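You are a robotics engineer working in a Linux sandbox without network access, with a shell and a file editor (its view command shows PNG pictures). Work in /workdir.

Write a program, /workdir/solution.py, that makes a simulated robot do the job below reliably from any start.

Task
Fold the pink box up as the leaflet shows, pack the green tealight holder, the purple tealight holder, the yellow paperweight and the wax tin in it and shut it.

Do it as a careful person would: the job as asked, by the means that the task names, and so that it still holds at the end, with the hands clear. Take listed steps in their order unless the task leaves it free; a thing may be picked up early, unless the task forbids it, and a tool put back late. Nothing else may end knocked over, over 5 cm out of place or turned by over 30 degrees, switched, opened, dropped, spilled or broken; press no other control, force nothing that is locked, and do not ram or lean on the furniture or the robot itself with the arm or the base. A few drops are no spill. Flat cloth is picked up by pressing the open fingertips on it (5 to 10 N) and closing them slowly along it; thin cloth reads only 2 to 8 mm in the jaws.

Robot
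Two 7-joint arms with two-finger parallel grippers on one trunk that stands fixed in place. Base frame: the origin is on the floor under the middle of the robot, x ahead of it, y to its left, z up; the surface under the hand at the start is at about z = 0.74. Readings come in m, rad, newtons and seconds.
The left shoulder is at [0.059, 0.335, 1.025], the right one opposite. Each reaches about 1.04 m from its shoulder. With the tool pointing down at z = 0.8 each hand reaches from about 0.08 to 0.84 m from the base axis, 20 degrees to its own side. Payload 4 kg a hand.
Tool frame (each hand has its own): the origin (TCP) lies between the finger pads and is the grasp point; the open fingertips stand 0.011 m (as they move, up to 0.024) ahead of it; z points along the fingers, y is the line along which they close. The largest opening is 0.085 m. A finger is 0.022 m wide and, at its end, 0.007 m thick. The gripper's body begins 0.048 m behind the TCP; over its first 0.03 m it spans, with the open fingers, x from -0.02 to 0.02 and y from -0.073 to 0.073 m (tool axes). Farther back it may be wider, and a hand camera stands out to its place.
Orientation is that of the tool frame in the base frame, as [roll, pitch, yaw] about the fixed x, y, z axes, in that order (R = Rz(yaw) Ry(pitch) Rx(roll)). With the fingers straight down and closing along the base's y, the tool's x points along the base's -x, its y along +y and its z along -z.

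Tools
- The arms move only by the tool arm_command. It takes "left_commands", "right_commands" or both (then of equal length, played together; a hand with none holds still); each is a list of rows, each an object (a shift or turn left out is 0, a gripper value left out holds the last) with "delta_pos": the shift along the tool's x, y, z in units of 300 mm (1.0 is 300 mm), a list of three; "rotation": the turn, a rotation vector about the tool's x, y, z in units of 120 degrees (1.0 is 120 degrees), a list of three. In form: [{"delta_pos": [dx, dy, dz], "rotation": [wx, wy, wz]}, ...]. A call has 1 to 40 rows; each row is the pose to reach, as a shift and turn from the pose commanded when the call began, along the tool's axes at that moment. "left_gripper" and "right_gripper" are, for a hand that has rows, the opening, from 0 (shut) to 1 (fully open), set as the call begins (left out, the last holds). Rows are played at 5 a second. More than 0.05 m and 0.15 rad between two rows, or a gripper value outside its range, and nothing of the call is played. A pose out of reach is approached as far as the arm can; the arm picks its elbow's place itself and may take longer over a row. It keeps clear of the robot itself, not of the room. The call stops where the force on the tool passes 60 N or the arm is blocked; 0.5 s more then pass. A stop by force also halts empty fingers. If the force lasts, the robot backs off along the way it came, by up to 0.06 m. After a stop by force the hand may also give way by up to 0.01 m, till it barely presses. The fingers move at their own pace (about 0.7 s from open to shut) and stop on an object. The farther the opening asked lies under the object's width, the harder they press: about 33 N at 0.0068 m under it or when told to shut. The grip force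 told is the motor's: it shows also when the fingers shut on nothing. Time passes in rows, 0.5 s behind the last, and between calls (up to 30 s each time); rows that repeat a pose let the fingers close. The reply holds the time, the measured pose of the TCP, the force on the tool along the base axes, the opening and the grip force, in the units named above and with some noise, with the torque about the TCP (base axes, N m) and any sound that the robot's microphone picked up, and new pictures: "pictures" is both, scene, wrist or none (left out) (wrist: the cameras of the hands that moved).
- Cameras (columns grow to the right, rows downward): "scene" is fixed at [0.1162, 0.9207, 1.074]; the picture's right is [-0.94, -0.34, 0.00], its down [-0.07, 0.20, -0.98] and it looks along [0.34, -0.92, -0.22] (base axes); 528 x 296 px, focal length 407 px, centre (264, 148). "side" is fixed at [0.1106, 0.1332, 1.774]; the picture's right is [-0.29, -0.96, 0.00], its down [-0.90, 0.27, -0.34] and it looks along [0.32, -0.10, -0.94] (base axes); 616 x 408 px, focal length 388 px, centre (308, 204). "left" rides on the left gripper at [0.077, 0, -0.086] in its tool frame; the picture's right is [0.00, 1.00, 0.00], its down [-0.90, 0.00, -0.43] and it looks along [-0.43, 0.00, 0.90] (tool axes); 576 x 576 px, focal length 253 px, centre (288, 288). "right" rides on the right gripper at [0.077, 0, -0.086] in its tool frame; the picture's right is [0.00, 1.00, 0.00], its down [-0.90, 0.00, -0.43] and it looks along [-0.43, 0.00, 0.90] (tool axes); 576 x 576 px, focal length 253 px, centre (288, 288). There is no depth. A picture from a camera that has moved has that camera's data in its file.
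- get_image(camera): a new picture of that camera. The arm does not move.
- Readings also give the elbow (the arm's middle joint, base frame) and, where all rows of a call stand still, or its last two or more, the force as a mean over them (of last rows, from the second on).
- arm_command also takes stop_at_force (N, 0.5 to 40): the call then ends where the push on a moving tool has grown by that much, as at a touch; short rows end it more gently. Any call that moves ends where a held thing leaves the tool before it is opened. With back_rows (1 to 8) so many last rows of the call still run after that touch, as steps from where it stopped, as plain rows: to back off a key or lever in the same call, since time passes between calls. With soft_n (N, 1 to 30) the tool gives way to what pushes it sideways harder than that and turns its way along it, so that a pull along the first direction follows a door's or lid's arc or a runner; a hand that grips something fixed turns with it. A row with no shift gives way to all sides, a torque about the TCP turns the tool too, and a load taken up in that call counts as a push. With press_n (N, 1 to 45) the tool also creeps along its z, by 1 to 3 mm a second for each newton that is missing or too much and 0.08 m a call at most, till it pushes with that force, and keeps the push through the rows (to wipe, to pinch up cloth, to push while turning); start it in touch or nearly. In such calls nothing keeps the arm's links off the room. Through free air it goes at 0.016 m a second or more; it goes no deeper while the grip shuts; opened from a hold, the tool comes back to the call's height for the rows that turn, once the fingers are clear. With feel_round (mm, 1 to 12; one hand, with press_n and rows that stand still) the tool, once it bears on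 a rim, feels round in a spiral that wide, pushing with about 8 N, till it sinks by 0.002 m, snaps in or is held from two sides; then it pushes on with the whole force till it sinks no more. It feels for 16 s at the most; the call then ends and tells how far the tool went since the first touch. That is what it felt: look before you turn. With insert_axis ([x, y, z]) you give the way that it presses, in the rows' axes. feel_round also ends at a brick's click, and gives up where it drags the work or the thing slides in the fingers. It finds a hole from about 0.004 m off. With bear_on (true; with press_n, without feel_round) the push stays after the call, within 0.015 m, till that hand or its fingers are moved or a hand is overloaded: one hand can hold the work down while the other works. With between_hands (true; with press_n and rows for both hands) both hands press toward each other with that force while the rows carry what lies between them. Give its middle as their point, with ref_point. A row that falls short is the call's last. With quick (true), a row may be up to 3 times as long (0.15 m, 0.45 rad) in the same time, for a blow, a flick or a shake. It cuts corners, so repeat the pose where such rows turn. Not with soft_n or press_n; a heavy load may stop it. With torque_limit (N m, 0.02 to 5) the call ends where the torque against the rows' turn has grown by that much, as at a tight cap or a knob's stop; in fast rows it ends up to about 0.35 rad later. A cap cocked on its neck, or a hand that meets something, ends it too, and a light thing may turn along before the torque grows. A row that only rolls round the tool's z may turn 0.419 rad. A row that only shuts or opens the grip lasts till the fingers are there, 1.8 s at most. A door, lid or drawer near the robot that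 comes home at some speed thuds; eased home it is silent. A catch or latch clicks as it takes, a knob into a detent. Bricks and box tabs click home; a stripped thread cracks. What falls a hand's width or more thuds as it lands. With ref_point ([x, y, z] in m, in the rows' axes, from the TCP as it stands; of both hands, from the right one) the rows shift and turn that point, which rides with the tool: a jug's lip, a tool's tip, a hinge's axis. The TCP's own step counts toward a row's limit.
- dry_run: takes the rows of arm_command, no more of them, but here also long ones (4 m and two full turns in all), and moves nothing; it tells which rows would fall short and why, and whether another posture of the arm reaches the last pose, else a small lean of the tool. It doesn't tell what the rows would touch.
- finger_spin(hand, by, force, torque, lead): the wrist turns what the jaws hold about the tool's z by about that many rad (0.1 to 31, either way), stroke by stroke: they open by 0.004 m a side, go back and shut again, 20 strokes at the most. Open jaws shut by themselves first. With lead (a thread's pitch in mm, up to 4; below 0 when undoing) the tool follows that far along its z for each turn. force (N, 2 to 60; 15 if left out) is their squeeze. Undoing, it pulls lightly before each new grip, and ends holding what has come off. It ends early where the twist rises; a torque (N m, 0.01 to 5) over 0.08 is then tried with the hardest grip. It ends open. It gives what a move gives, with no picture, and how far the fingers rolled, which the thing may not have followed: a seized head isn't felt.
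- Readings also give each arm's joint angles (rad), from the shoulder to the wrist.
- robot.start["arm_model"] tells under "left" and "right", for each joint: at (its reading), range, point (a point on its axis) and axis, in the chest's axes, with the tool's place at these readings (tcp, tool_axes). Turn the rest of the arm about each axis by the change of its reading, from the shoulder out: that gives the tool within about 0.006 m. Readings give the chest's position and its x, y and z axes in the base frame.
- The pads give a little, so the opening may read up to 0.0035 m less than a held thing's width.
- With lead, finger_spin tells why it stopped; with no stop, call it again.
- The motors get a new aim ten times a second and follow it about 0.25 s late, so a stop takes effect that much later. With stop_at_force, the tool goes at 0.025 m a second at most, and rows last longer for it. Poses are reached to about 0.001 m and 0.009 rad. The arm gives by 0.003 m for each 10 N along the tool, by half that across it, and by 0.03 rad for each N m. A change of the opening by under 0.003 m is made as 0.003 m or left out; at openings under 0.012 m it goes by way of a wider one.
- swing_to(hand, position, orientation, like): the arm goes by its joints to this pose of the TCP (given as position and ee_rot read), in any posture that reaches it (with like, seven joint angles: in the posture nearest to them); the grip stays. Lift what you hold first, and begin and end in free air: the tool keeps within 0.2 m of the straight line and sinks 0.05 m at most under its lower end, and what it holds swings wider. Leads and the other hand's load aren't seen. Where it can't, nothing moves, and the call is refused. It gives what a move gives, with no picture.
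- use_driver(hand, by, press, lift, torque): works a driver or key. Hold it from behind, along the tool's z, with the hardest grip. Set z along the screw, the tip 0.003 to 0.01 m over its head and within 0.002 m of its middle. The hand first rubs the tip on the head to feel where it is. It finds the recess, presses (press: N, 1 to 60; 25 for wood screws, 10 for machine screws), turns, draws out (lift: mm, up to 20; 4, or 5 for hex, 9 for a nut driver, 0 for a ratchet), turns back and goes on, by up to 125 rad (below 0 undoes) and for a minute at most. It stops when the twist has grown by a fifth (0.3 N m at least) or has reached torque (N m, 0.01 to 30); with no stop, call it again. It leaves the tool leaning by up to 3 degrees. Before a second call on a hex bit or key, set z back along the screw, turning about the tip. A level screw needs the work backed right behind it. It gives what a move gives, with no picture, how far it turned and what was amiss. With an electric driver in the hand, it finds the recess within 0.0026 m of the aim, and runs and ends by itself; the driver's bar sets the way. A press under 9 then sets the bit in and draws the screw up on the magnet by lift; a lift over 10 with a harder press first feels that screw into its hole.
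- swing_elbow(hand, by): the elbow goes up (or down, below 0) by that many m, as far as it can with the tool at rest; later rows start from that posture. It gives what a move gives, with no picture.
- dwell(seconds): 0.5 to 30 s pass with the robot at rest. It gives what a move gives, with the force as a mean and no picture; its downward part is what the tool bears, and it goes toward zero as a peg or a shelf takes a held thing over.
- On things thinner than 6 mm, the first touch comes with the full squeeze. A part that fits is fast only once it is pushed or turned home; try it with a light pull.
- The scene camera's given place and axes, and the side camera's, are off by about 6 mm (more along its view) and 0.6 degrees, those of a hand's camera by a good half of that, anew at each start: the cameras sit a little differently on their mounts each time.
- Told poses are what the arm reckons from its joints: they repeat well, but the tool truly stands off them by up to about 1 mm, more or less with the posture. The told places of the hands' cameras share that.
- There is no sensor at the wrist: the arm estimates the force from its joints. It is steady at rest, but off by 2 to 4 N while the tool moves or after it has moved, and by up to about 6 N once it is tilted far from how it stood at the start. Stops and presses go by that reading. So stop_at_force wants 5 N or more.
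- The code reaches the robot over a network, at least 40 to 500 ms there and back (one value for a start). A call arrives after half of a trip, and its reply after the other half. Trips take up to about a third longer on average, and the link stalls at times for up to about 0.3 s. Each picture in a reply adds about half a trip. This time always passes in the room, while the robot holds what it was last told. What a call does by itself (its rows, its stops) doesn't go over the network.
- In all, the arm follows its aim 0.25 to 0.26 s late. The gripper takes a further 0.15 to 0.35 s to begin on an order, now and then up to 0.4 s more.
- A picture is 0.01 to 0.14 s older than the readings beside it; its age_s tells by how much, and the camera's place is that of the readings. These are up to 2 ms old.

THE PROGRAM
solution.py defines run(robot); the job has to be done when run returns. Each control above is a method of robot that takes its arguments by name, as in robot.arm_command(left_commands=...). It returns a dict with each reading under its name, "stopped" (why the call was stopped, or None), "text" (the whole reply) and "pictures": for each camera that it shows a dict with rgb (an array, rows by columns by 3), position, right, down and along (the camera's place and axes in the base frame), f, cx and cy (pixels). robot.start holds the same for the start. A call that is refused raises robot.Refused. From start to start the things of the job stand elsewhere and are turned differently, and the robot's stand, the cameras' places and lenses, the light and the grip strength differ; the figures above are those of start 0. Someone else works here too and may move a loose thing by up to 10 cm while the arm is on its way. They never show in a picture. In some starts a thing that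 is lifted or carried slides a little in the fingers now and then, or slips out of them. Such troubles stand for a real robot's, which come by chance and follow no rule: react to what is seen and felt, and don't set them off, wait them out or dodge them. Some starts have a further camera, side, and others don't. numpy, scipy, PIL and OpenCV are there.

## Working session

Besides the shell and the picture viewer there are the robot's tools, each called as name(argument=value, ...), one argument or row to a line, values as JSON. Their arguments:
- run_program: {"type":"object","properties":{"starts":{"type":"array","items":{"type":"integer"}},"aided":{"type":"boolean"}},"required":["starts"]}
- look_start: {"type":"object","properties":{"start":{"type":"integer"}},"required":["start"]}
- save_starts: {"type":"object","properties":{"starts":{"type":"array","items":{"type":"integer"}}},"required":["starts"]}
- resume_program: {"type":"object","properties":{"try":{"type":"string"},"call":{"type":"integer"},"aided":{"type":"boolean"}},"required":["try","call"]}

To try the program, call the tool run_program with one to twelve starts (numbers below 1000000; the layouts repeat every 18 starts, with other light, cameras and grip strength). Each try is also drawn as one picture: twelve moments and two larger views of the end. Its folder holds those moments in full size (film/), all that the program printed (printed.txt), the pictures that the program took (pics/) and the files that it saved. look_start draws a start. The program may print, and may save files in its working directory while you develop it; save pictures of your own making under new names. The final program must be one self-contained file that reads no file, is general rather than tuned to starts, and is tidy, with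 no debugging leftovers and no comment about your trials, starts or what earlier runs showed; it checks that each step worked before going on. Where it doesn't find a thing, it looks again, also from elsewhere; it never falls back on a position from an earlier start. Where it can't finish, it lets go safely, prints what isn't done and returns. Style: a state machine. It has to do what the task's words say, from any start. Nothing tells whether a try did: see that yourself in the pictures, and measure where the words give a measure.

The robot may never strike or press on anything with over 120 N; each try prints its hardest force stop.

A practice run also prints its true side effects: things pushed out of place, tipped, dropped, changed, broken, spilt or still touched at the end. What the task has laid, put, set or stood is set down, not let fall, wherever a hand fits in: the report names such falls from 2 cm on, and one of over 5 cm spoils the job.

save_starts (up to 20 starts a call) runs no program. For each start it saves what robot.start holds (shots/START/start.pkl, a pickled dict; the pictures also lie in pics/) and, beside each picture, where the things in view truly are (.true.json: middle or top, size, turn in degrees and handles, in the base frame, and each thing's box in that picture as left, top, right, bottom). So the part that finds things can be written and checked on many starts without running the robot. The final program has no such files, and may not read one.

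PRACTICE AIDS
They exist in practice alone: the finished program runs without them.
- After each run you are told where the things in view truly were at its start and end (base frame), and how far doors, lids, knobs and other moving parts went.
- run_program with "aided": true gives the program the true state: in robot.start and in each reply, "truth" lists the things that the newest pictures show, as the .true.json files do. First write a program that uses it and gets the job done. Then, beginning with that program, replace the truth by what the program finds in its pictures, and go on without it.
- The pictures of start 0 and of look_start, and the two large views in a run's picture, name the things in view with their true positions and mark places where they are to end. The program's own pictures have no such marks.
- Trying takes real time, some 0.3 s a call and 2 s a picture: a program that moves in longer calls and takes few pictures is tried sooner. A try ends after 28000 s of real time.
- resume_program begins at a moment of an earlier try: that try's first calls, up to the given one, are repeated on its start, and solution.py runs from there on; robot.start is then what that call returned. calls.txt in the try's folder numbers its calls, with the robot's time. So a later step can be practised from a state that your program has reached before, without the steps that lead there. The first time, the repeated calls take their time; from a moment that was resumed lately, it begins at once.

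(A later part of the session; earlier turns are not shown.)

```bash
cd /workdir && sed -n 1080,1610p solution.py
```

```text
        def section(y, tilt=0, inward=True):
            return Section(self.eyes.box, (side * SIDE_HINGE, y), self.outward(hand), WALL, inward, tilt)

        y = max((30, 15, -30, 0, 45, -45, 55, -55), key=lambda y: self.room(section(y)))
        spot, along = (-side * 46, -35 if y >= 0 else 35, CARD), slant(-side * 15)

        def plan(tilt, inward, camera):
            yield {hand: section(y, tilt, inward).extent(140), other(hand): [self.resting(spot, along, camera)]}

        *attitude, camera = self.arms.choose(plan, (0, 12, -12), (True, False), (-90, self.outward(other(hand)), 90))
        self.hold(other(hand), spot, along, camera, brace=self.outward(hand))
        self.approach(hand, lambda: section(y, *attitude).finger(WALL + 7, 0))
        self.fold_panel(hand, section(y, *attitude), name, 140)
        self.stands(hand, name, 55, 85)
        self.retreat(*HANDS)

    def ear_path(self, hand, end, lean, camera):
        """Poses of the open hand whose outer finger sweeps an ear in, and where it then pinches ear and side."""
        side = self.side(hand)
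        hinge, inward, outward = np.array([[side * SIDE_HINGE, end * EAR_HINGE], [-side, 0], [0, end]])
        corners = np.array([(0, 11), (0, -11), (7.5, 11), (7.5, -11), (13.5, 7.5), (13.5, -7.5)]) @ [inward, outward]
        path = []
        for angle in (-25, *range(-10, 131, 10)):
            c, s = cos_sin(angle)
            along, behind = c * outward + s * inward, s * outward - c * inward
            touching = np.average(corners, axis=0, weights=np.exp(-corners @ behind / 2))
            finger = hinge + (42 - touching @ along) * along + (HALF_CARD - min(corners @ behind)) * behind
            path.append(finger - inward * (np.interp(angle, [0, 130], [10, 3]) + 25))
        path.append(hinge + 6.5 * inward - 27 * outward)
        return [self.at((*place, 27), slant(0, lean), camera, 50) for place in path]

    def fold_ears(self, hand):
        arms, side = self.arms, self.side(hand)
        spot, along = (-side * 46, -10, CARD), slant(-side * 15)

        def plan(lean, camera, holder_camera):
            yield {hand: [tool for end in (-1, 1) for tool in self.ear_path(hand, end, lean, camera)[::3]],
                   other(hand): [self.resting(spot, along, holder_camera)]}

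        *attitude, camera = arms.choose(plan, (0, 10, -10, 20, -20), (-90, 90), (-90, self.outward(other(hand)), 90))
        self.hold(other(hand), spot, along, camera, 30)
        for end, name in ((-1, self.panel(hand, 'front ear')), (1, self.panel(hand, 'back ear'))):
            if self.eyes.creases[name] > 75:
                continue
            self.approach(hand, lambda: self.ear_path(hand, end, *attitude)[0], gap=50)
            path, self.bent = self.ear_path(hand, end, *attitude), [name]
            arms.move({hand: path}, rest=1)
            arms.grip(hand, 16)
            arms.grip(hand, 50)
            arms.move({hand: path[-2:8:-1] + [raised(path[9], 70)]})
            self.stands(hand, name, 75, 105)
        self.retreat(*HANDS)

    def front_section(self, hand, tilt):
        side = self.side(hand)
        return Section(self.eyes.box, (side * 1.5 * tilt, -124), -90, 50, False, -side * tilt)

    def hook_path(self, hand):
        """The shut finger goes under the inner wall, lifts the front wall with it and rolls it over."""
        places = [(-192, 3), (-177, 3), (-171, 22), (-156, 45), (-126, 66), (-96, 74), (-73, 72), (-59, 66),
                  (-45, 58), (-31, 53), (-27, 47), (-29, 38), (-33, 30)]
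        return [self.at((self.side(hand) * 32, y, z), slant(self.side(hand) * 12)) for y, z in places]

    def draw_path(self, hand):
        """The shut finger draws its own side upright by the front ear."""
        places = [ear_point(angle, 39.6, 47.4) for angle in range(70, 91, 5)]
        return [self.at((self.side(hand) * x, -69.5, z), slant(0, -7)) for x, z in places]

    def stand_path(self, hand):
        """The open hand draws its own side upright by the back ear and ends on top of both back ears."""
        places = [ear_point(angle, 41.9, 44.6) for angle in range(70, 91, 5)]
        return [self.at((self.side(hand) * (x - 44.7), 69.5, z), slant(0, 6), 90, WIDEST) for x, z in places]

    def pincher(self, hand, y, gap, rock=0.):
        along = turn([1, 0, 0], rock) @ slant(self.side(hand) * 12)
        return self.at((self.side(hand) * 55, y, 10), along, self.outward(hand), gap)

    def presser(self, hand):
        return self.resting((self.side(hand) * 36, -66, WALL + CARD + 3), slant(self.side(hand) * 12))

    def lock_front(self):
        arms, spot, along = self.arms, (0, 31, CARD), slant(0, 8)

        def plan(hand, tilt):
            helper = other(hand)
            yield {hand: self.front_section(hand, tilt).extent(75) + self.draw_path(hand),
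                   helper: [self.resting(spot, along, 90)]}
            yield {hand: self.hook_path(hand)[::3], helper: self.stand_path(helper)[-1:]}

        hand, tilt = arms.choose(plan, HANDS, (0, 10, 20))
        helper, self.bent = other(hand), ['front wall', 'inner wall']
        self.hold(helper, spot, along, 90, brace=-90)
        self.approach(hand, lambda: self.front_section(hand, tilt).finger(57, 0))
        if self.eyes.creases['inner wall'] < 12:
            self.crimp(hand, self.front_section(hand, tilt), 75)
            self.stands(hand, 'inner wall', 15, 50)

        path = self.draw_path(hand)
        arms.move({hand: [raised(path[0], 25), raised(path[0], 4)]})
        arms.move({hand: path + [raised(path[-1], -5)]}, step=8)
        self.let_go(helper)
        path = self.stand_path(helper)
        arms.lift(helper, to=self.height(100))
        arms.move({helper: raised(path[0], 35)}, gap=WIDEST, rest=3)
        arms.move({helper: raised(path[0], 4)})
        arms.move({helper: path + [arms.pushing(helper, raised(path[-1], -5), -18 * UP)]}, step=8)
        self.pressing[helper] = path[-1]
        path = self.hook_path(hand)
        arms.travel(hand, raised(path[0], 85), self.height(85))
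        arms.move({hand: raised(path[0], 5)})
        arms.move({hand: path}, step=8)
        self.eyes.creases.update(ROLLED)
        self.seat_tabs(helper)
        self.retreat(*HANDS)

    def seat_tabs(self, hand):
        """Pinches the double wall and rocks it till the tabs have slid over the floor into their slots."""
        arms = self.arms
        arms.choose(lambda: [{hand: [self.pincher(hand, y, 0) for y in (-52, -66)],
                              other(hand): [self.presser(other(hand))]}], hands=[hand])
        self.let_go(hand)
        self.approach(hand, lambda: self.pincher(hand, -52, 62), 62, 100)
        arms.move({hand: self.pincher(hand, -52, 62)}, step=20)
        for y, gap in ((-54, 44), (-59, 30), (-64, 18)):
            arms.move({hand: self.pincher(hand, y, gap)}, gap=gap, step=4, rest=2)
        presser, top = other(hand), self.presser(other(hand))
        arms.move({presser: [raised(arms.aim[presser], 40), raised(top, 15)]}, step=15)
        for force in (48, 48, 51, 51, 54, 54):
            arms.move({hand: self.pincher(hand, -66, 15)}, gap=0, rest=7)
            for rock in (6, 11, -5):
                rocked = self.pincher(hand, -66, 15, rock)
                if arms.gap(hand) > 12 and arms.margin({hand: [rocked]}) > -5:
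                    arms.move({hand: rocked}, rest=2)
            arms.move({hand: self.pincher(hand, -67, 11)})
            if arms.gap(hand) < 12:
                self.bear(presser, top, force)
                for gap in (9, 14, 9):
                    if not arms.clicks:
                        arms.grip(hand, gap)
            if arms.clicks:
                self.eyes.settle(LOCKED)
                self.bent = []
                arms.grip(hand, 18)     # frees the inner wall, so that the press takes it all the way down
                self.let_go(presser)
                arms.move({hand: self.pincher(hand, -65, 40)}, gap=40, rest=3)
                arms.lift(hand, to=self.height(90))
                return
            self.let_go(presser)
            arms.move({hand: self.pincher(hand, -65, 25)}, gap=25, rest=3)
        arms.move({hand: self.pincher(hand, -52, 62)}, gap=62, rest=3)
        raise Trouble('the tabs do not click into their slots')

    def draw_nearer(self):
        """Pulls the box along its own length, over ground that the blank covered, till the lid is in reach."""
        arms = self.arms
        arms.obstacles = NO_POINTS

        def merit(way):
            wings = [max(min(self.room(section), arms.margin({hand: section.extent(175)}) - 10)
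                         for y in WING_PLACES for section in (self.wing_section(hand, y - way, 0, inward)
                                                              for inward in (True, False))) for hand in HANDS]
            flap = max(arms.spare_reach(hand, self.at((0, 313 - way, 0))) for hand in HANDS)
            return min(4 * min(wings), flap, 12) - way / 20

        way = max((0, *range(20, min(self.eyes.free_ahead(self.overview(350, 160, 0)), 145) - 4, 5)), key=merit)
        self.retreat(*HANDS)
        if not way:
            return
        if self.eyes.creases['floor'] > 10:
            self.set_down()
        hand, camera = arms.choose(lambda h, c: [{h: [self.at((0, y, 32), -UP, c) for y in (-40, -52 - way)]}],
                                   HANDS, (90, -90))
        self.approach(hand, lambda: self.at((0, -40, 32), -UP, camera))
        arms.move({hand: self.at((0, -40, 32), -UP, camera)})
        arms.move({hand: [self.at((0, y, 32), -UP, camera) for y in (-52 - way, -44 - way)]}, step=8)
        self.eyes.box = shifted(self.eyes.box, -way * self.eyes.box[:3, 1])
        arms.lift(hand, to=self.height(110))
        self.eyes.track(hand)
        self.retreat(hand)

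    def fold_back(self):
        """One hand holds the lid on the table while the other tips the tray up till it stands on the back wall."""
        arms, eyes, self.bent = self.arms, self.eyes, []
        start = eyes.creases['floor'] + eyes.creases['back wall']
        if eyes.creases['floor'] > 28:
            return

        def section(hand, tilt):
            return Section(eyes.box, (self.side(hand) * 20, END_HINGE), -90, 0, False, -self.side(hand) * tilt)

        def pusher(hand, tilt, angle, off=0.):
            return section(hand, tilt).finger(*tray_point(angle, -FRONT - off, 41))

        def stance(hand, lean, camera):
            side = -self.side(hand)
            return (side * 25, 180, CARD), slant(side * lean, 5), 90 + side * camera

        def plan(tilt, lean, camera, hand):
            yield {hand: [pusher(hand, tilt, angle) for angle in (0, 30, 60, 90)],
                   other(hand): [self.resting(*stance(hand, lean, camera))]}

        tilt, lean, camera, hand = arms.choose(plan, (10, 20), (18, 26), (-90, -45, 0), HANDS)
        eyes.loose.add('floor')
        self.hold(other(hand), *stance(hand, lean, camera), brace=-90, height=90 + 2 * eyes.creases['back wall'])
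        eyes.creases['floor'] = start
        eyes.settle({'back wall': 0})
        self.approach(hand, lambda: pusher(hand, tilt, start, 15), height=90 + 2 * start)
        arms.move({hand: [pusher(hand, tilt, start, 15), pusher(hand, tilt, start, 5)]})
        for angles, forces in ((np.arange(start, 91, 2), (11, 11)), (np.arange(88, 39, -4), (8, -4))):
            arms.move({hand: [arms.pushing(hand, pusher(hand, tilt, angle),
                                           force * eyes.box[:3, :3] @ (0, *cos_sin(-angle)))
                              for angle, force in zip(angles, np.linspace(*forces, len(angles)))]}, step=7, rest=1)
        arms.move({hand: pusher(hand, tilt, 40, 40)})
        self.stands(hand, 'floor', 28, 55)
        self.retreat(*HANDS)

    def wing_section(self, hand, y, tilt=0, inward=True):
        side = self.side(hand)
        return Section(self.eyes.box, (side * LID_HALF, y), self.outward(hand), WING, inward, side * tilt)

    def fold_wing(self, hand):
        side, name = self.side(hand), self.panel(hand, 'wing')
        if self.eyes.creases[name] > 84:
            return
        y = max(WING_PLACES, key=lambda y: self.room(self.wing_section(hand, y)))

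        def stance(lean, camera):
            return (-side * 38, y - 50, CARD), slant(-side * lean, -12), camera

        def plan(tilt, lean, inward, camera):
            yield {hand: self.wing_section(hand, y, tilt, inward).extent(175),
                   other(hand): [self.resting(*stance(lean, camera))]}

        tilt, lean, inward, camera = self.arms.choose(plan, (0, 10, 20), (10, 20), (True, False),
                                                      (self.outward(other(hand)), -90, 90))
        self.hold(other(hand), *stance(lean, camera), brace=self.outward(hand))
        self.approach(hand, lambda: self.wing_section(hand, y, tilt, inward).finger(WING + 7, 0))
        self.fold_panel(hand, self.wing_section(hand, y, tilt, inward), name, 175)
        self.retreat(other(hand))
        self.view_from(hand, side * 40, y - 30)
        self.stands(hand, name, 84, 110)
        self.eyes.settle({name: self.eyes.creases[name]})
        self.retreat(*HANDS)

    def fold_flap(self):
        if self.eyes.creases['flap'] > 45:
            return

        def section(hand, tilt):
            return Section(self.eyes.box, (0, END_HINGE + WALL + LID), 90, FLAP, True, self.side(hand) * tilt)

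        def stance(hand, camera):
            side = -self.side(hand)
            return (0, 138, CARD), slant(side * 15, -15), 90 + side * camera

        def plan(tilt, camera, hand):
            yield {hand: section(hand, tilt).extent(115), other(hand): [self.resting(*stance(hand, camera))]}

        tilt, camera, hand = self.arms.choose(plan, (0, 10, 20), (-90, -135, -180), HANDS)
        self.hold(other(hand), *stance(hand, camera), brace=90)
        self.approach(hand, lambda: section(hand, tilt).finger(FLAP + 7, 0))
        self.fold_panel(hand, section(hand, tilt), 'flap', 115)
        self.stands(hand, 'flap', 42, 70)
        self.retreat(*HANDS)

    def set_down(self):
        """Takes the tipped tray by one side and rocks it back onto its floor, so that the lid rises."""
        arms, eyes, self.bent = self.arms, self.eyes, []
        start = eyes.creases['floor']

        def pinching(hand, lean, camera, angle, short=0.):
            out, up = tray_point(angle, 0, 37)
            tool = self.at((self.side(hand) * SIDE_HINGE, END_HINGE - out, up), slant(0, lean + angle), camera, CARD)
            return shifted(tool, -short * tool[:3, 2])

        def plan(lean, camera, hand):
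            yield {hand: [pinching(hand, lean, camera, angle) for angle in (start, 0)]}

        arms.obstacles = NO_POINTS
        *attitude, hand = arms.choose(plan, (-15, -25, -5), (-90, 90), HANDS)
        self.approach(hand, lambda: pinching(hand, *attitude, start, 35), 30, 165)
        arms.move({hand: [pinching(hand, *attitude, start, short) for short in (35, 0)]}, step=20)
        arms.move({hand: arms.aim[hand]}, gap=0, rest=5)
        if not 1 < arms.gap(hand) < 6:
            raise Trouble('the side of the box is not between the fingers')
        arms.move({hand: [pinching(hand, *attitude, angle) for angle in np.linspace(start, 0, 15)]}, rest=1)
        arms.grip(hand, 30)
        arms.move({hand: pinching(hand, *attitude, 0, 35)})
        eyes.creases.update({'floor': 0, 'back wall': start})
        eyes.loose.add('lid')
        self.stands(hand, 'back wall', 22, 55)
        eyes.settle({'floor': 0})
        self.retreat(*HANDS)

    def on_front(self, hand, x, lean, camera):
        """The place, the direction and the camera's side of a finger that holds the box by its front wall."""
        side = self.side(hand)
        return (side * x, -68, WALL + CARD), slant(side * lean[0], lean[1]), 90 + side * camera

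    def in_box(self, name):
        """A thing's place in the box frame."""
        return moved(np.linalg.inv(self.eyes.box), self.eyes.things[name][0])[:2]

    def inside(self, name):
        return all(abs(self.in_box(name)) < (SIDE_HINGE, END_HINGE))

    def lies_well(self, name):
        return np.linalg.norm(self.in_box(name) - THINGS[name].slot) < 7

    def pack(self, name):
        arms, eyes, thing = self.arms, self.eyes, THINGS[name]
        self.bent = []
        if name in self.packed and self.lies_well(name):
            return
        self.packed.discard(name)
        hand, tool, camera, lean = self.reach_for(name)
        arms.move({hand: tool}, step=12)
        arms.move({hand: tool}, gap=thing.width - 8, rest=5)
        trail = [tool]

        def carry(*path, step=25):
            if abs(arms.gap(hand) - thing.width) > 5 or arms.move({hand: list(path)}, step=step, carrying=True):
                raise Trouble('the %s is not between the fingers' % name)
            trail.extend(path)

        def over(x, y, z):
            return self.at((x, y, z + GRIP), pitched(camera, lean), camera, thing.width)

        try:
            carry(*self.way_to_box(name, tool))
            carry(*arms.straight(hand, pose(trail[-1][:3, 3], over(0, 0, 0)[:3, :3])))
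            entry = thing.slot[0], thing.slot[1] + 5 * np.sign(thing.slot[1])
            carry(raised(trail[-1], over(*entry, 64)[2, 3] - trail[-1][2, 3]), over(*entry, 64))
            eyes.match([eyes.look(hand)])
            carry(over(*entry, 64), over(*entry, 34))
            carry(over(*entry, CARD + 4), over(*thing.slot, CARD + 3), step=7)
            arms.move({hand: over(*thing.slot, CARD - 3)}, step=3, rest=1)
            self.packed.add(name)
        except Trouble:
            if arms.gap(hand) > thing.width - 5:
                arms.move({hand: trail[::-1]}, step=25)
            raise
        finally:
            arms.move({hand: arms.pose(hand)})
            arms.grip(hand, max(arms.gap(hand), thing.width) + 5)
        arms.lift(hand, to=self.height(110))
        if not eyes.find([eyes.look(hand)], name, 3.5) or not self.lies_well(name):
            raise Trouble('the %s does not lie in its place' % name)
        self.retreat(hand)

    def way_to_box(self, name, tool):
        """Low over the table and round the open lid to a place beside the box where the hand can turn."""
        if self.inside(name):
            return [raised(tool, 64)]
        x, y = self.in_box(name)
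        places = [(x, y)] + [(np.sign(x) * max(abs(x), 200), y), (np.sign(x) * 185, min(y, 0))] * bool(y > -100)
        return [shifted(tool, self.eyes.box[:3, :3] @ (*np.subtract(place, (x, y)), 36)) for place in places]

    def grasp(self, name, azimuth, lean):
        return fingertip(self.eyes.things[name][0] + GRIP * UP, pitched(azimuth, lean), heading(azimuth),
                         THINGS[name].width)

    def plan_grasp(self, name, gap):
        """The hand, its attitude on a thing and its camera's side in the box that leave the most room."""
        arms, eyes, flats = self.arms, self.eyes, self.eyes.things[name][1]
        obstacles = np.vstack([eyes.card_points(), eyes.thing_points(name)])
        azimuths = np.arange(0, 360, 15) if flats is None else flats + 90 + np.arange(0, 360, 60)
        merits = {}
        for lean, hand in product((0, 10, 20, 28), HANDS):
            if max(merits.values(), default=0) > 15 - lean / 2:
                break
            for camera, azimuth in product((-90, 90), azimuths):
                tool = self.grasp(name, azimuth, lean)
                goal = self.at((*THINGS[name].slot, GRIP), pitched(camera, lean), camera, gap)
                way = [tool, *self.way_to_box(name, tool)[-2:], goal]
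                outside = moved(tool, hand_balls(gap + 20)[:-3, :3] * (1.4, 1.1, 1))
                clutter = 0 if self.inside(name) else eyes.clutter(outside)
                merits[hand, azimuth, lean, camera] = (
                    min(arms.margin({hand: way, other(hand): [arms.at_home(other(hand), 0)]}),
                        clearance(tool, obstacles, gap), 15)
                    - 30 * clutter - lean / 2 - max(-self.side(hand) * self.in_box(name)[0], 0) / 15
                    - abs(arms.posture(hand, way[-2])[6] - arms.posture(hand, goal)[6]) / 50)
        return max(merits, key=merits.get)

    def reach_for(self, name):
        """Brings an open hand over a thing. Returns the hand, the pose to grip at and the rest of the plan."""
        arms, eyes = self.arms, self.eyes
        for _ in range(4):
            place, gap = eyes.things[name][0], THINGS[name].width + (10 if self.inside(name) else 18)
            hand, azimuth, lean, camera = self.plan_grasp(name, gap)
            hover = raised(self.grasp(name, azimuth, lean), 68)
            arms.travel(hand, hover, self.height(190 if arms.spare_reach(hand, raised(hover, 120)) > 0 else 90), gap)
            if eyes.find([eyes.look(hand)], name):
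                found, flats = eyes.things[name]
                askew = 0 if flats is None else (flats + 120 - azimuth) % 60 - 30
                if np.linalg.norm(found - place) < 8 and abs(askew) < 10:
                    tool = self.grasp(name, azimuth + askew, lean)
                    arms.move({hand: [raised(tool, 45), raised(tool, 22)]})
                    return hand, tool, camera, lean
            else:
                self.retreat(hand)
                self.seek(name)
            self.retreat(*HANDS)
        raise Trouble('the %s does not stay where it is' % name)

    def lid_hand(self, hand, camera, place, tilt=0.):
        """The open hand along the lid, with its rear fingertip at this y and z and the front one lower by the tilt."""
        middle = place - STRADDLE / 2 * np.array(cos_sin(tilt))
        return self.at((self.side(hand) * 12, *middle), slant(0, -tilt), camera, STRADDLE)

    def fence(self, hand, x=0, y=83.5, z=40):
        """The open fingers side by side behind the back wall."""
        return self.at((self.side(hand) * x, y, z), slant(0, 14 - x / 10), 90, 70)

    def plan_shutting(self, catch):
        """How the hand that shuts the lid is turned, and how the other one holds the box clear of the lid."""
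        swept = np.vstack([placed(panel_frames(self.eyes.box, {**self.eyes.creases, 'back wall': 90, 'lid': lid}),
                                  rims_on('lid'))
                           for lid in (16, 24, 32)])
        stances = [stance for stance in product((64, 78), ((26, -10), (33, 0), (33, -10), (20, -20)),
                                                (-135, -120, -150, -180, -90))
                   if min(clearance(self.resting(*self.on_front(hand, *stance)), swept) for hand in HANDS) > 12]

        def plan(tilt, stance, hand, camera):
            first = self.lid_hand(hand, camera, catch, tilt)
            yield {hand: [first, raised(first, 80)] + [self.lid_hand(hand, camera, on_lid(lid, 16)) for lid in (0, 32)],
                   other(hand): [self.resting(*self.on_front(other(hand), *stance))]}
            yield {hand: [self.lid_hand(hand, camera, on_lid(lid, 40)) for lid in (32, 75)],
                   other(hand): [self.fence(other(hand), x, 105, 60) for x in (0, 140)]}

        return self.arms.choose(plan, (0, 12), stances, HANDS, (0, 180))

    def shut_lid(self):
        """One hand draws the lid over, holds it with the rear finger and tucks the flap in with the front one."""
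        arms, eyes = self.arms, self.eyes
        wall, lid = eyes.creases['back wall'], eyes.creases['lid']
        catch = behind_lid(wall, lid) + (14, 0)
        tilt, stance, hand, camera = self.plan_shutting(catch)
        helper, self.bent = other(hand), ['lid', 'flap']

        def follow(places, tilt=0., **options):
            arms.move({hand: [self.lid_hand(hand, camera, place, tilt) for place in places]}, **options)

        if wall + lid < 115:
            self.hold(helper, *self.on_front(helper, *stance), 22)
        self.approach(hand, lambda: self.lid_hand(hand, camera, catch, tilt), STRADDLE, catch[1] + 80)
        path = [self.lid_hand(hand, camera, behind_lid(angle, lid), np.interp(angle, [30, 80], [tilt, 0]))
                for angle in np.arange(wall - 2, min(90, 120 - lid), 2.5)]
        follow([catch], tilt)
        arms.move({hand: path + [self.lid_hand(hand, camera, on_lid(angle, 16))
                                 for angle in (8, 16, 24, 32) if angle > min(lid, 30)]}, step=12)
        self.go_behind(helper)
        if wall + lid < 115:
            eyes.settle({'back wall': 90, 'left back ear': 90, 'right back ear': 90})
            eyes.creases['lid'] = 28
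            eyes.match([eyes.look(hand)])
        arms.move({helper: self.fence(helper)}, step=8)
        follow([on_lid(angle, 16) for angle in np.linspace(37, 66.5, 7)])
        follow([on_lid(66.5, 44)], step=7)
        follow([tucking(23.5)], 4, step=4, rest=1)
        follow([tucking(slope) for slope in range(22, 7, -2)], 4, rest=1)
        for _ in range(3):
            follow([(STRADDLE - 66, WALL + CARD + 11)], 2, step=3, rest=2)
            follow([(STRADDLE - 71, WALL + CARD - 3)], -5, step=3, rest=2)
            if arms.tip(hand)[2] < self.height(WALL + CARD + 4):
                break
        else:
            raise Trouble('the lid does not go down')
        eyes.settle({'back wall': 88, 'lid': 93, 'flap': 88})
        arms.move({hand: raised(arms.aim[hand], 20)}, step=5)
        arms.move({hand: raised(arms.aim[hand], 50), helper: self.fence(helper, y=105)})
        arms.lift(hand, to=self.height(110))
        view = eyes.look(hand)
        eyes.match([view])
        if eyes.overhang(view) > .02:
            raise Trouble('the lid does not stay shut')
        self.retreat(*HANDS)

    def go_behind(self, hand):
        """Takes the holding hand round the box and stands its open fingers a little behind the back wall."""
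        arms = self.arms
        self.let_go(hand)
        away = shifted(arms.aim[hand], self.eyes.box[:3, :3] @ (self.side(hand) * 40, -5, 30))
        arms.move({hand: away})
        arms.travel(hand, self.fence(hand, 140, 105, 60), self.height(85), 70)
        arms.move({hand: [self.fence(hand, 0, 105, 60), self.fence(hand, y=105)]})
        arms.arrive(hand, self.fence(hand, y=105))


TRIES = 6
# what to do, how, and how many states to go back when it fails
STATES = [
    ('find the box and the things', Job.survey, 0),
    ('fold up one side', lambda job: job.fold_side('left'), 0),
    ('fold up the other side', lambda job: job.fold_side('right'), 0),
    ('fold in two ears', lambda job: job.fold_ears('right'), 0),
    ('fold in the other two ears', lambda job: job.fold_ears('left'), 0),
    ('roll the front wall over the ears', Job.lock_front, 0),
    ('bring the lid within reach', Job.draw_nearer, 0),
    ('fold the back wall', Job.fold_back, 0),
    ('fold one wing', lambda job: job.fold_wing('left'), 2),
    ('fold the other wing', lambda job: job.fold_wing('right'), 3),
    ('fold the flap', Job.fold_flap, 4),
    ('set the box down on its floor', Job.set_down, 4),
    *[('pack the ' + name, lambda job, name=name: job.pack(name), 0) for name in THINGS],
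    ('shut the lid', Job.shut_lid, 0),
]


def run(robot):
    job, state, failures, shaken = Job(robot), 0, [0] * len(STATES), False
    while state < len(STATES):
        title, action, back = STATES[state]
        try:
            if shaken:
                job.take_stock()
            action(job)
            state, shaken = state + 1, False
        except (Trouble, robot.Refused) as trouble:
            print('Could not %s: %s.' % (title, trouble))
            job.withdraw()
            failures[state] += 1
            if failures[state] == TRIES:
                print('Not done: %s.' % '; '.join(entry[0] for entry in STATES[state:]))
                return
            state, shaken = state - back, state > 0
    print('The box is folded, packed and shut.')
```

run_program(
  starts=[41,51,54,55,56],
  aided=false,
)

```text
start 41: the program ran to its end; ended at 924 s after 423 calls; force stops 0; side effects: none; picture: runs/063_start41/film.png
truly, at the start (base frame, m): pink box middle [0.513, 0.056, 0.741], turned -75.0 degrees; green tealight holder middle [0.431, 0.304, 0.751], turned -132.0 degrees; pink box inside top [0.515, 0.057, 0.743], turned -75.0 degrees; purple tealight holder middle [0.432, -0.241, 0.751], turned 61.0 degrees; yellow paperweight middle [0.435, -0.161, 0.749], turned -2.0 degrees; wax tin middle [0.646, 0.323, 0.749], turned -146.0 degrees; pink box left side middle [0.484, 0.163, 0.741], turned to 0.0 degrees (shut 90.0, open 0.0); pink box left back ear middle [0.576, 0.189, 0.741], turned to 0.0 degrees (shut 90.0, open 0.0); pink box left front ear middle [0.39, 0.137, 0.741], turned to -0.0 degrees (shut 90.0, open 0.0); pink box right front ear middle [0.449, -0.077, 0.741], turned to -0.0 degrees (shut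 90.0, open 0.0); pink box right side middle [0.543, -0.051, 0.741], turned to 0.0 degrees (shut 90.0, open 0.0); pink box left lid wing middle [0.67, 0.204, 0.741], turned to 0.0 degrees (shut 90.0, open 0.0); pink box back wall middle [0.606, 0.082, 0.741], turned to -0.0 degrees (shut 90.0, open 0.0); pink box front wall middle [0.42, 0.031, 0.741], turned to -0.0 degrees (shut 90.0, open 0.0); pink box right back ear middle [0.635, -0.025, 0.741], turned to 0.0 degrees (shut 90.0, open 0.0); pink box wall top middle [0.393, 0.023, 0.741], turned to -0.0 degrees (shut 90.0, open 0.0)
truly, at the end (base frame, m): pink box middle [0.419, 0.027, 0.741], turned -73.0 degrees; green tealight holder middle [0.458, 0.004, 0.754], turned -130.0 degrees; pink box inside top [0.42, 0.027, 0.743], turned -73.0 degrees; purple tealight holder middle [0.404, -0.012, 0.754], turned 48.0 degrees; yellow paperweight middle [0.387, 0.055, 0.752], turned 17.0 degrees; wax tin middle [0.438, 0.069, 0.752], turned -143.0 degrees; pink box right side middle [0.444, -0.056, 0.766], turned to 89.3 degrees (shut 90.0, open 0.0); pink box right lid wing middle [0.445, -0.052, 0.77], turned to 88.0 degrees (shut 90.0, open 0.0); pink box left lid wing middle [0.397, 0.106, 0.77], turned to 89.0 degrees (shut 90.0, open 0.0); pink box left side middle [0.393, 0.11, 0.766], turned to 89.3 degrees (shut 90.0, open 0.0); pink box right front ear middle [0.37, -0.048, 0.766], turned to 89.6 degrees (shut 90.0, open 0.0); pink box left back ear middle [0.467, 0.103, 0.766], turned to 89.8 degrees (shut 90.0, open 0.0); folded teal t-shirt middle [0.496, -0.445, 0.771], turned -89.0 degrees; folded teal t-shirt middle [0.499, -0.441, 0.75], turned -91.0 degrees; pink box wall top middle [0.353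, 0.007, 0.791], turned to 87.8 degrees (shut 90.0, open 0.0); pink box right back ear middle [0.501, -0.01, 0.766], turned to 89.8 degrees (shut 90.0, open 0.0)
truly, parts that move: pink box left side turns from 90 (shut) to 0 (open) degrees: 0 at the start, 0 to 135.9 on the way, 89.3 at the end; pink box left back ear turns from 90 (shut) to 0 (open) degrees: 0 at the start, -2.5 to 161.2 on the way, 89.8 at the end; pink box left front ear turns from 90 (shut) to 0 (open) degrees: -0 at the start, -2.5 to 162.4 on the way, 89.6 at the end; pink box right front ear turns from 90 (shut) to 0 (open) degrees: -0 at the start, -1.8 to 160.3 on the way, 89.6 at the end; pink box right side turns from 90 (shut) to 0 (open) degrees: 0 at the start, 0 to 135.5 on the way, 89.3 at the end; pink box left lid wing turns from 90 (shut) to 0 (open) degrees: 0 at the start, 0 to 171 on the way, 89 at the end; pink box back wall turns from 90 (shut) to 0 (open) degrees: -0 at the start, -1.6 to 90.5 on the way, 90.3 at the end; pink box front wall turns from 90 (shut) to 0 (open) degrees: -0 at the start, -0.1 to 90.6 on the way, 89.4 at the end
The box is folded, packed and shut.

start 51: the program ran to its end; ended at 957 s after 447 calls; force stops 0; side effects: none; picture: runs/063_start51/film.png
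truly, at the start (base frame, m): pink box middle [0.578, 0.003, 0.741], turned -51.0 degrees; green tealight holder middle [0.419, 0.12, 0.751], turned -158.0 degrees; pink box inside top [0.579, 0.005, 0.743], turned -51.0 degrees; purple tealight holder middle [0.774, -0.147, 0.751], turned -26.0 degrees; yellow paperweight middle [0.743, -0.251, 0.749], turned -99.0 degrees; wax tin middle [0.445, 0.229, 0.749], turned 24.0 degrees; pink box left back ear middle [0.581, 0.15, 0.741], turned to 0.0 degrees (shut 90.0, open 0.0); pink box left side middle [0.507, 0.089, 0.741], turned to 0.0 degrees (shut 90.0, open 0.0); pink box right front ear middle [0.573, -0.144, 0.741], turned to -0.0 degrees (shut 90.0, open 0.0); pink box left lid wing middle [0.661, 0.202, 0.741], turned to 0.0 degrees (shut 90.0, open 0.0); pink box inner wall middle [0.461, -0.093, 0.741], turned to -0.0 degrees (shut 90.0, open 0.0); pink box left front ear middle [0.432, 0.027, 0.741], turned to -0.0 degrees (shut 90.0, open 0.0); pink box wall top middle [0.482, -0.075, 0.741], turned to -0.0 degrees (shut 90.0, open 0.0); pink box back wall middle [0.652, 0.065, 0.741], turned to -0.0 degrees (shut 90.0, open 0.0); pink box front wall middle [0.503, -0.058, 0.741], turned to -0.0 degrees (shut 90.0, open 0.0); pink box lid middle [0.723, 0.122, 0.741], turned to -0.0 degrees (shut 90.0, open 0.0)
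truly, at the end (base frame, m): pink box middle [0.49, -0.07, 0.741], turned -49.0 degrees; green tealight holder middle [0.534, -0.076, 0.754], turned -132.0 degrees; pink box inside top [0.492, -0.069, 0.743], turned -49.0 degrees; purple tealight holder middle [0.493, -0.11, 0.754], turned 29.0 degrees; yellow paperweight middle [0.45, -0.055, 0.752], turned -18.0 degrees; wax tin middle [0.492, -0.024, 0.752], turned 35.0 degrees; pink box right front ear middle [0.477, -0.158, 0.766], turned to 89.6 degrees (shut 90.0, open 0.0); pink box left back ear middle [0.503, 0.02, 0.766], turned to 89.8 degrees (shut 90.0, open 0.0); pink box left lid wing middle [0.438, -0.006, 0.771], turned to 87.8 degrees (shut 90.0, open 0.0); pink box wall top middle [0.439, -0.115, 0.791], turned to 87.1 degrees (shut 90.0, open 0.0); pink box left side middle [0.433, -0.004, 0.766], turned to 89.2 degrees (shut 90.0, open 0.0); pink box right lid wing middle [0.546, -0.131, 0.771], turned to 89.4 degrees (shut 90.0, open 0.0); pink box right side middle [0.547, -0.136, 0.766], turned to 89.2 degrees (shut 90.0, open 0.0); pink box front wall middle [0.436, -0.117, 0.766], turned to 89.4 degrees (shut 90.0, open 0.0); pink box inner wall middle [0.442, -0.112, 0.767], turned to 92.1 degrees (shut 90.0, open 0.0); pink box lid flap middle [0.444, -0.11, 0.769], turned to 89.8 degrees (shut 90.0, open 0.0)
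truly, parts that move: pink box left back ear turns from 90 (shut) to 0 (open) degrees: 0 at the start, -2.7 to 161.6 on the way, 89.8 at the end; pink box left side turns from 90 (shut) to 0 (open) degrees: 0 at the start, 0 to 136 on the way, 89.2 at the end; pink box right front ear turns from 90 (shut) to 0 (open) degrees: -0 at the start, -1.1 to 160.3 on the way, 89.6 at the end; pink box left lid wing turns from 90 (shut) to 0 (open) degrees: 0 at the start, 0 to 170.8 on the way, 87.8 at the end; pink box inner wall turns from 90 (shut) to 0 (open) degrees: -0 at the start, -0 to 137.9 on the way, 92.1 at the end; pink box left front ear turns from 90 (shut) to 0 (open) degrees: -0 at the start, -2.7 to 161.3 on the way, 89.6 at the end; pink box wall top turns from 90 (shut) to 0 (open) degrees: -0 at the start, -0 to 90 on the way, 87.1 at the end; pink box back wall turns from 90 (shut) to 0 (open) degrees: -0 at the start, -1.3 to 90.5 on the way, 90.3 at the end
Could not pack the yellow paperweight: the yellow paperweight is not between the fingers.
The box is folded, packed and shut.

start 54: the program ran to its end; ended at 1061 s after 433 calls; force stops 0; side effects: none; picture: runs/063_start54/film.png
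truly, at the start (base frame, m): pink box middle [0.583, 0.092, 0.741], turned 104.0 degrees; green tealight holder middle [0.56, 0.36, 0.751], turned -7.0 degrees; pink box inside top [0.581, 0.092, 0.743], turned 104.0 degrees; purple tealight holder middle [0.29, -0.112, 0.751], turned -128.0 degrees; yellow paperweight middle [0.519, -0.205, 0.749], turned -38.0 degrees; wax tin middle [0.361, 0.289, 0.749], turned 115.0 degrees; pink box left back ear middle [0.518, -0.039, 0.741], turned to 0.0 degrees (shut 90.0, open 0.0); pink box left lid wing middle [0.423, -0.052, 0.741], turned to 0.0 degrees (shut 90.0, open 0.0); pink box left side middle [0.61, -0.016, 0.741], turned to 0.0 degrees (shut 90.0, open 0.0); pink box back wall middle [0.49, 0.068, 0.741], turned to -0.0 degrees (shut 90.0, open 0.0); pink box lid middle [0.402, 0.046, 0.741], turned to 0.0 degrees (shut 90.0, open 0.0); pink box right side middle [0.555, 0.2, 0.741], turned to 0.0 degrees (shut 90.0, open 0.0); pink box right front ear middle [0.65, 0.224, 0.741], turned to -0.0 degrees (shut 90.0, open 0.0); pink box left front ear middle [0.705, 0.009, 0.741], turned to -0.0 degrees (shut 90.0, open 0.0); pink box lid flap middle [0.318, 0.024, 0.741], turned to 0.0 degrees (shut 90.0, open 0.0); folded teal t-shirt middle [0.396, -0.445, 0.771], turned -89.0 degrees
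truly, at the end (base frame, m): pink box middle [0.58, 0.091, 0.741], turned 104.0 degrees; green tealight holder middle [0.545, 0.116, 0.754], turned -69.0 degrees; pink box inside top [0.578, 0.09, 0.743], turned 104.0 degrees; purple tealight holder middle [0.6, 0.128, 0.754], turned -121.0 degrees; yellow paperweight middle [0.61, 0.061, 0.752], turned -46.0 degrees; wax tin middle [0.557, 0.049, 0.752], turned 97.0 degrees; pink box left back ear middle [0.527, 0.017, 0.766], turned to 89.4 degrees (shut 90.0, open 0.0); pink box right lid wing middle [0.556, 0.169, 0.771], turned to 90.4 degrees (shut 90.0, open 0.0); pink box right side middle [0.559, 0.175, 0.766], turned to 89.4 degrees (shut 90.0, open 0.0); pink box left lid wing middle [0.595, 0.01, 0.771], turned to 90.6 degrees (shut 90.0, open 0.0); pink box left side middle [0.6, 0.006, 0.766], turned to 89.4 degrees (shut 90.0, open 0.0); pink box right back ear middle [0.499, 0.132, 0.766], turned to 89.4 degrees (shut 90.0, open 0.0); pink box back wall middle [0.509, 0.074, 0.766], turned to 87.5 degrees (shut 90.0, open 0.0); pink box right front ear middle [0.632, 0.163, 0.766], turned to 89.6 degrees (shut 90.0, open 0.0); pink box lid middle [0.573, 0.089, 0.789], turned to 93.5 degrees (shut 90.0, open 0.0); folded teal t-shirt middle [0.396, -0.445, 0.771], turned -89.0 degrees
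truly, parts that move: pink box left back ear turns from 90 (shut) to 0 (open) degrees: 0 at the start, -1.5 to 162.9 on the way, 89.4 at the end; pink box left lid wing turns from 90 (shut) to 0 (open) degrees: 0 at the start, 0 to 170.7 on the way, 90.6 at the end; pink box left side turns from 90 (shut) to 0 (open) degrees: 0 at the start, 0 to 135.3 on the way, 89.4 at the end; pink box back wall turns from 90 (shut) to 0 (open) degrees: -0 at the start, -1.3 to 90.9 on the way, 87.5 at the end; pink box lid turns from 90 (shut) to 0 (open) degrees: 0 at the start, -0.1 to 93.5 on the way, 93.5 at the end; pink box right side turns from 90 (shut) to 0 (open) degrees: 0 at the start, 0 to 135.7 on the way, 89.4 at the end; pink box right front ear turns from 90 (shut) to 0 (open) degrees: -0 at the start, -2.3 to 161.8 on the way, 89.6 at the end; pink box left front ear turns from 90 (shut) to 0 (open) degrees: -0 at the start, -1.5 to 162 on the way, 89.6 at the end
Could not pack the purple tealight holder: the purple tealight holder is not between the fingers.
The box is folded, packed and shut.

start 55: the program ran to its end; ended at 836 s after 417 calls; force stops 0; side effects: none; picture: runs/063_start55/film.png
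truly, at the start (base frame, m): pink box middle [0.383, -0.089, 0.741], turned -72.0 degrees; green tealight holder middle [0.327, 0.182, 0.751], turned -39.0 degrees; pink box inside top [0.385, -0.089, 0.743], turned -72.0 degrees; purple tealight holder middle [0.329, -0.328, 0.751], turned -175.0 degrees; yellow paperweight middle [0.472, -0.32, 0.749], turned -117.0 degrees; wax tin middle [0.45, 0.141, 0.749], turned 143.0 degrees; pink box left lid wing middle [0.533, 0.065, 0.741], turned to 0.0 degrees (shut 90.0, open 0.0); pink box left back ear middle [0.44, 0.046, 0.741], turned to 0.0 degrees (shut 90.0, open 0.0); pink box lid middle [0.561, -0.031, 0.741], turned to -0.0 degrees (shut 90.0, open 0.0); pink box right side middle [0.417, -0.195, 0.741], turned to 0.0 degrees (shut 90.0, open 0.0); pink box lid flap middle [0.643, -0.005, 0.741], turned to 0.0 degrees (shut 90.0, open 0.0); pink box right back ear middle [0.508, -0.165, 0.741], turned to 0.0 degrees (shut 90.0, open 0.0); pink box back wall middle [0.474, -0.06, 0.741], turned to -0.0 degrees (shut 90.0, open 0.0); pink box left side middle [0.348, 0.016, 0.741], turned to 0.0 degrees (shut 90.0, open 0.0); pink box right front ear middle [0.325, -0.225, 0.741], turned to -0.0 degrees (shut 90.0, open 0.0); pink box right lid wing middle [0.595, -0.126, 0.741], turned to 0.0 degrees (shut 90.0, open 0.0)
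truly, at the end (base frame, m): pink box middle [0.371, -0.091, 0.741], turned -73.0 degrees; green tealight holder middle [0.408, -0.117, 0.754], turned -25.0 degrees; pink box inside top [0.373, -0.09, 0.743], turned -73.0 degrees; purple tealight holder middle [0.356, -0.13, 0.754], turned -144.0 degrees; yellow paperweight middle [0.339, -0.064, 0.752], turned -103.0 degrees; wax tin middle [0.39, -0.049, 0.752], turned 145.0 degrees; pink box right side middle [0.396, -0.174, 0.766], turned to 89.3 degrees (shut 90.0, open 0.0); pink box right lid wing middle [0.397, -0.169, 0.77], turned to 88.9 degrees (shut 90.0, open 0.0); folded teal t-shirt middle [0.396, -0.545, 0.771], turned -89.0 degrees; pink box left back ear middle [0.419, -0.014, 0.766], turned to 89.6 degrees (shut 90.0, open 0.0); pink box left lid wing middle [0.35, -0.011, 0.77], turned to 88.5 degrees (shut 90.0, open 0.0); pink box left side middle [0.346, -0.008, 0.766], turned to 89.3 degrees (shut 90.0, open 0.0); folded teal t-shirt middle [0.399, -0.54, 0.75], turned -91.0 degrees; pink box right front ear middle [0.322, -0.166, 0.766], turned to 89.6 degrees (shut 90.0, open 0.0); pink box right back ear middle [0.454, -0.128, 0.766], turned to 89.6 degrees (shut 90.0, open 0.0); pink box back wall middle [0.44, -0.07, 0.766], turned to 89.8 degrees (shut 90.0, open 0.0)
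truly, parts that move: pink box left lid wing turns from 90 (shut) to 0 (open) degrees: 0 at the start, 0 to 170.1 on the way, 88.5 at the end; pink box left back ear turns from 90 (shut) to 0 (open) degrees: 0 at the start, -3.8 to 162 on the way, 89.6 at the end; pink box lid turns from 90 (shut) to 0 (open) degrees: -0 at the start, -0.1 to 91.6 on the way, 91.6 at the end; pink box right side turns from 90 (shut) to 0 (open) degrees: 0 at the start, 0 to 135.7 on the way, 89.3 at the end; pink box lid flap turns from 90 (shut) to 0 (open) degrees: 0 at the start, 0 to 111.1 on the way, 88.6 at the end; pink box right back ear turns from 90 (shut) to 0 (open) degrees: 0 at the start, -2.2 to 162.3 on the way, 89.6 at the end; pink box back wall turns from 90 (shut) to 0 (open) degrees: -0 at the start, -1.3 to 90.5 on the way, 89.8 at the end; pink box left side turns from 90 (shut) to 0 (open) degrees: 0 at the start, 0 to 136.7 on the way, 89.3 at the end
The box is folded, packed and shut.

start 56: the program ran to its end; ended at 899 s after 425 calls; force stops 0; side effects: none; picture: runs/063_start56/film.png
truly, at the start (base frame, m): pink box middle [0.41, -0.066, 0.741], turned -101.0 degrees; green tealight holder middle [0.596, 0.108, 0.751], turned -48.0 degrees; pink box inside top [0.412, -0.067, 0.743], turned -101.0 degrees; purple tealight holder middle [0.511, -0.382, 0.751], turned -146.0 degrees; yellow paperweight middle [0.322, -0.399, 0.749], turned -61.0 degrees; wax tin middle [0.29, 0.157, 0.749], turned 48.0 degrees; pink box left side middle [0.432, 0.043, 0.741], turned to 0.0 degrees (shut 90.0, open 0.0); pink box left back ear middle [0.526, 0.024, 0.741], turned to 0.0 degrees (shut 90.0, open 0.0); pink box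 back wall middle [0.505, -0.085, 0.741], turned to -0.0 degrees (shut 90.0, open 0.0); pink box left front ear middle [0.336, 0.061, 0.741], turned to -0.0 degrees (shut 90.0, open 0.0); pink box right back ear middle [0.483, -0.194, 0.741], turned to 0.0 degrees (shut 90.0, open 0.0); pink box right lid wing middle [0.578, -0.202, 0.741], turned to 0.0 degrees (shut 90.0, open 0.0); pink box left lid wing middle [0.617, -0.005, 0.741], turned to 0.0 degrees (shut 90.0, open 0.0); pink box front wall middle [0.316, -0.048, 0.741], turned to -0.0 degrees (shut 90.0, open 0.0); pink box wall top middle [0.289, -0.042, 0.741], turned to -0.0 degrees (shut 90.0, open 0.0); pink box lid middle [0.594, -0.103, 0.741], turned to 0.0 degrees (shut 90.0, open 0.0)
truly, at the end (base frame, m): pink box middle [0.4, -0.063, 0.741], turned -103.0 degrees; green tealight holder middle [0.42, -0.103, 0.754], turned -61.0 degrees; pink box inside top [0.401, -0.063, 0.743], turned -103.0 degrees; purple tealight holder middle [0.365, -0.094, 0.754], turned -99.0 degrees; yellow paperweight middle [0.385, -0.027, 0.752], turned -73.0 degrees; wax tin middle [0.44, -0.037, 0.752], turned 65.0 degrees; pink box left side middle [0.419, 0.022, 0.766], turned to 89.3 degrees (shut 90.0, open 0.0); pink box right lid wing middle [0.383, -0.144, 0.77], turned to 88.6 degrees (shut 90.0, open 0.0); pink box left lid wing middle [0.42, 0.017, 0.77], turned to 89.1 degrees (shut 90.0, open 0.0); pink box right side middle [0.38, -0.148, 0.766], turned to 89.3 degrees (shut 90.0, open 0.0); pink box right back ear middle [0.453, -0.136, 0.766], turned to 89.7 degrees (shut 90.0, open 0.0); pink box left front ear middle [0.346, 0.009, 0.766], turned to 89.6 degrees (shut 90.0, open 0.0); pink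 box left back ear middle [0.48, -0.021, 0.766], turned to 89.7 degrees (shut 90.0, open 0.0); pink box right front ear middle [0.32, -0.104, 0.766], turned to 89.6 degrees (shut 90.0, open 0.0); pink box lid middle [0.404, -0.064, 0.789], turned to 91.1 degrees (shut 90.0, open 0.0); pink box wall top middle [0.333, -0.048, 0.791], turned to 85.6 degrees (shut 90.0, open 0.0)
truly, parts that move: pink box left side turns from 90 (shut) to 0 (open) degrees: 0 at the start, 0 to 135.7 on the way, 89.3 at the end; pink box left back ear turns from 90 (shut) to 0 (open) degrees: 0 at the start, -2.1 to 162 on the way, 89.7 at the end; pink box back wall turns from 90 (shut) to 0 (open) degrees: -0 at the start, -1.2 to 90.5 on the way, 90.2 at the end; pink box left front ear turns from 90 (shut) to 0 (open) degrees: -0 at the start, -2.2 to 161.9 on the way, 89.6 at the end; pink box right back ear turns from 90 (shut) to 0 (open) degrees: 0 at the start, -3.9 to 163.5 on the way, 89.7 at the end; pink box right lid wing turns from 90 (shut) to 0 (open) degrees: 0 at the start, 0 to 170.3 on the way, 88.6 at the end; pink box left lid wing turns from 90 (shut) to 0 (open) degrees: 0 at the start, 0 to 170.6 on the way, 89.1 at the end; pink box front wall turns from 90 (shut) to 0 (open) degrees: -0 at the start, -0.1 to 90.6 on the way, 89.4 at the end
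The box is folded, packed and shut.
```

```bash
cd /workdir && cat runs/063_start51/printed.txt runs/063_start54/printed.txt; ls runs/063_start51 runs/063_start51/film; grep -n -i "stop\|left the\|heard" runs/063_start51/calls.txt | head -20; grep -n -i "stop\|left the\|heard" runs/063_start54/calls.txt | head
```

```text
Could not pack the yellow paperweight: the yellow paperweight is not between the fingers.
The box is folded, packed and shut.
Could not pack the purple tealight holder: the purple tealight holder is not between the fingers.
The box is folded, packed and shut.
runs/063_start51:
calls.txt
film
film.png
pics
printed.txt
solution.py

runs/063_start51/film:
00_0s.png
01_43s.png
02_68s.png
03_110s.png
04_165s.png
05_236s.png
06_295s.png
07_405s.png
08_563s.png
09_749s.png
10_834s.png
11_957s.png
```

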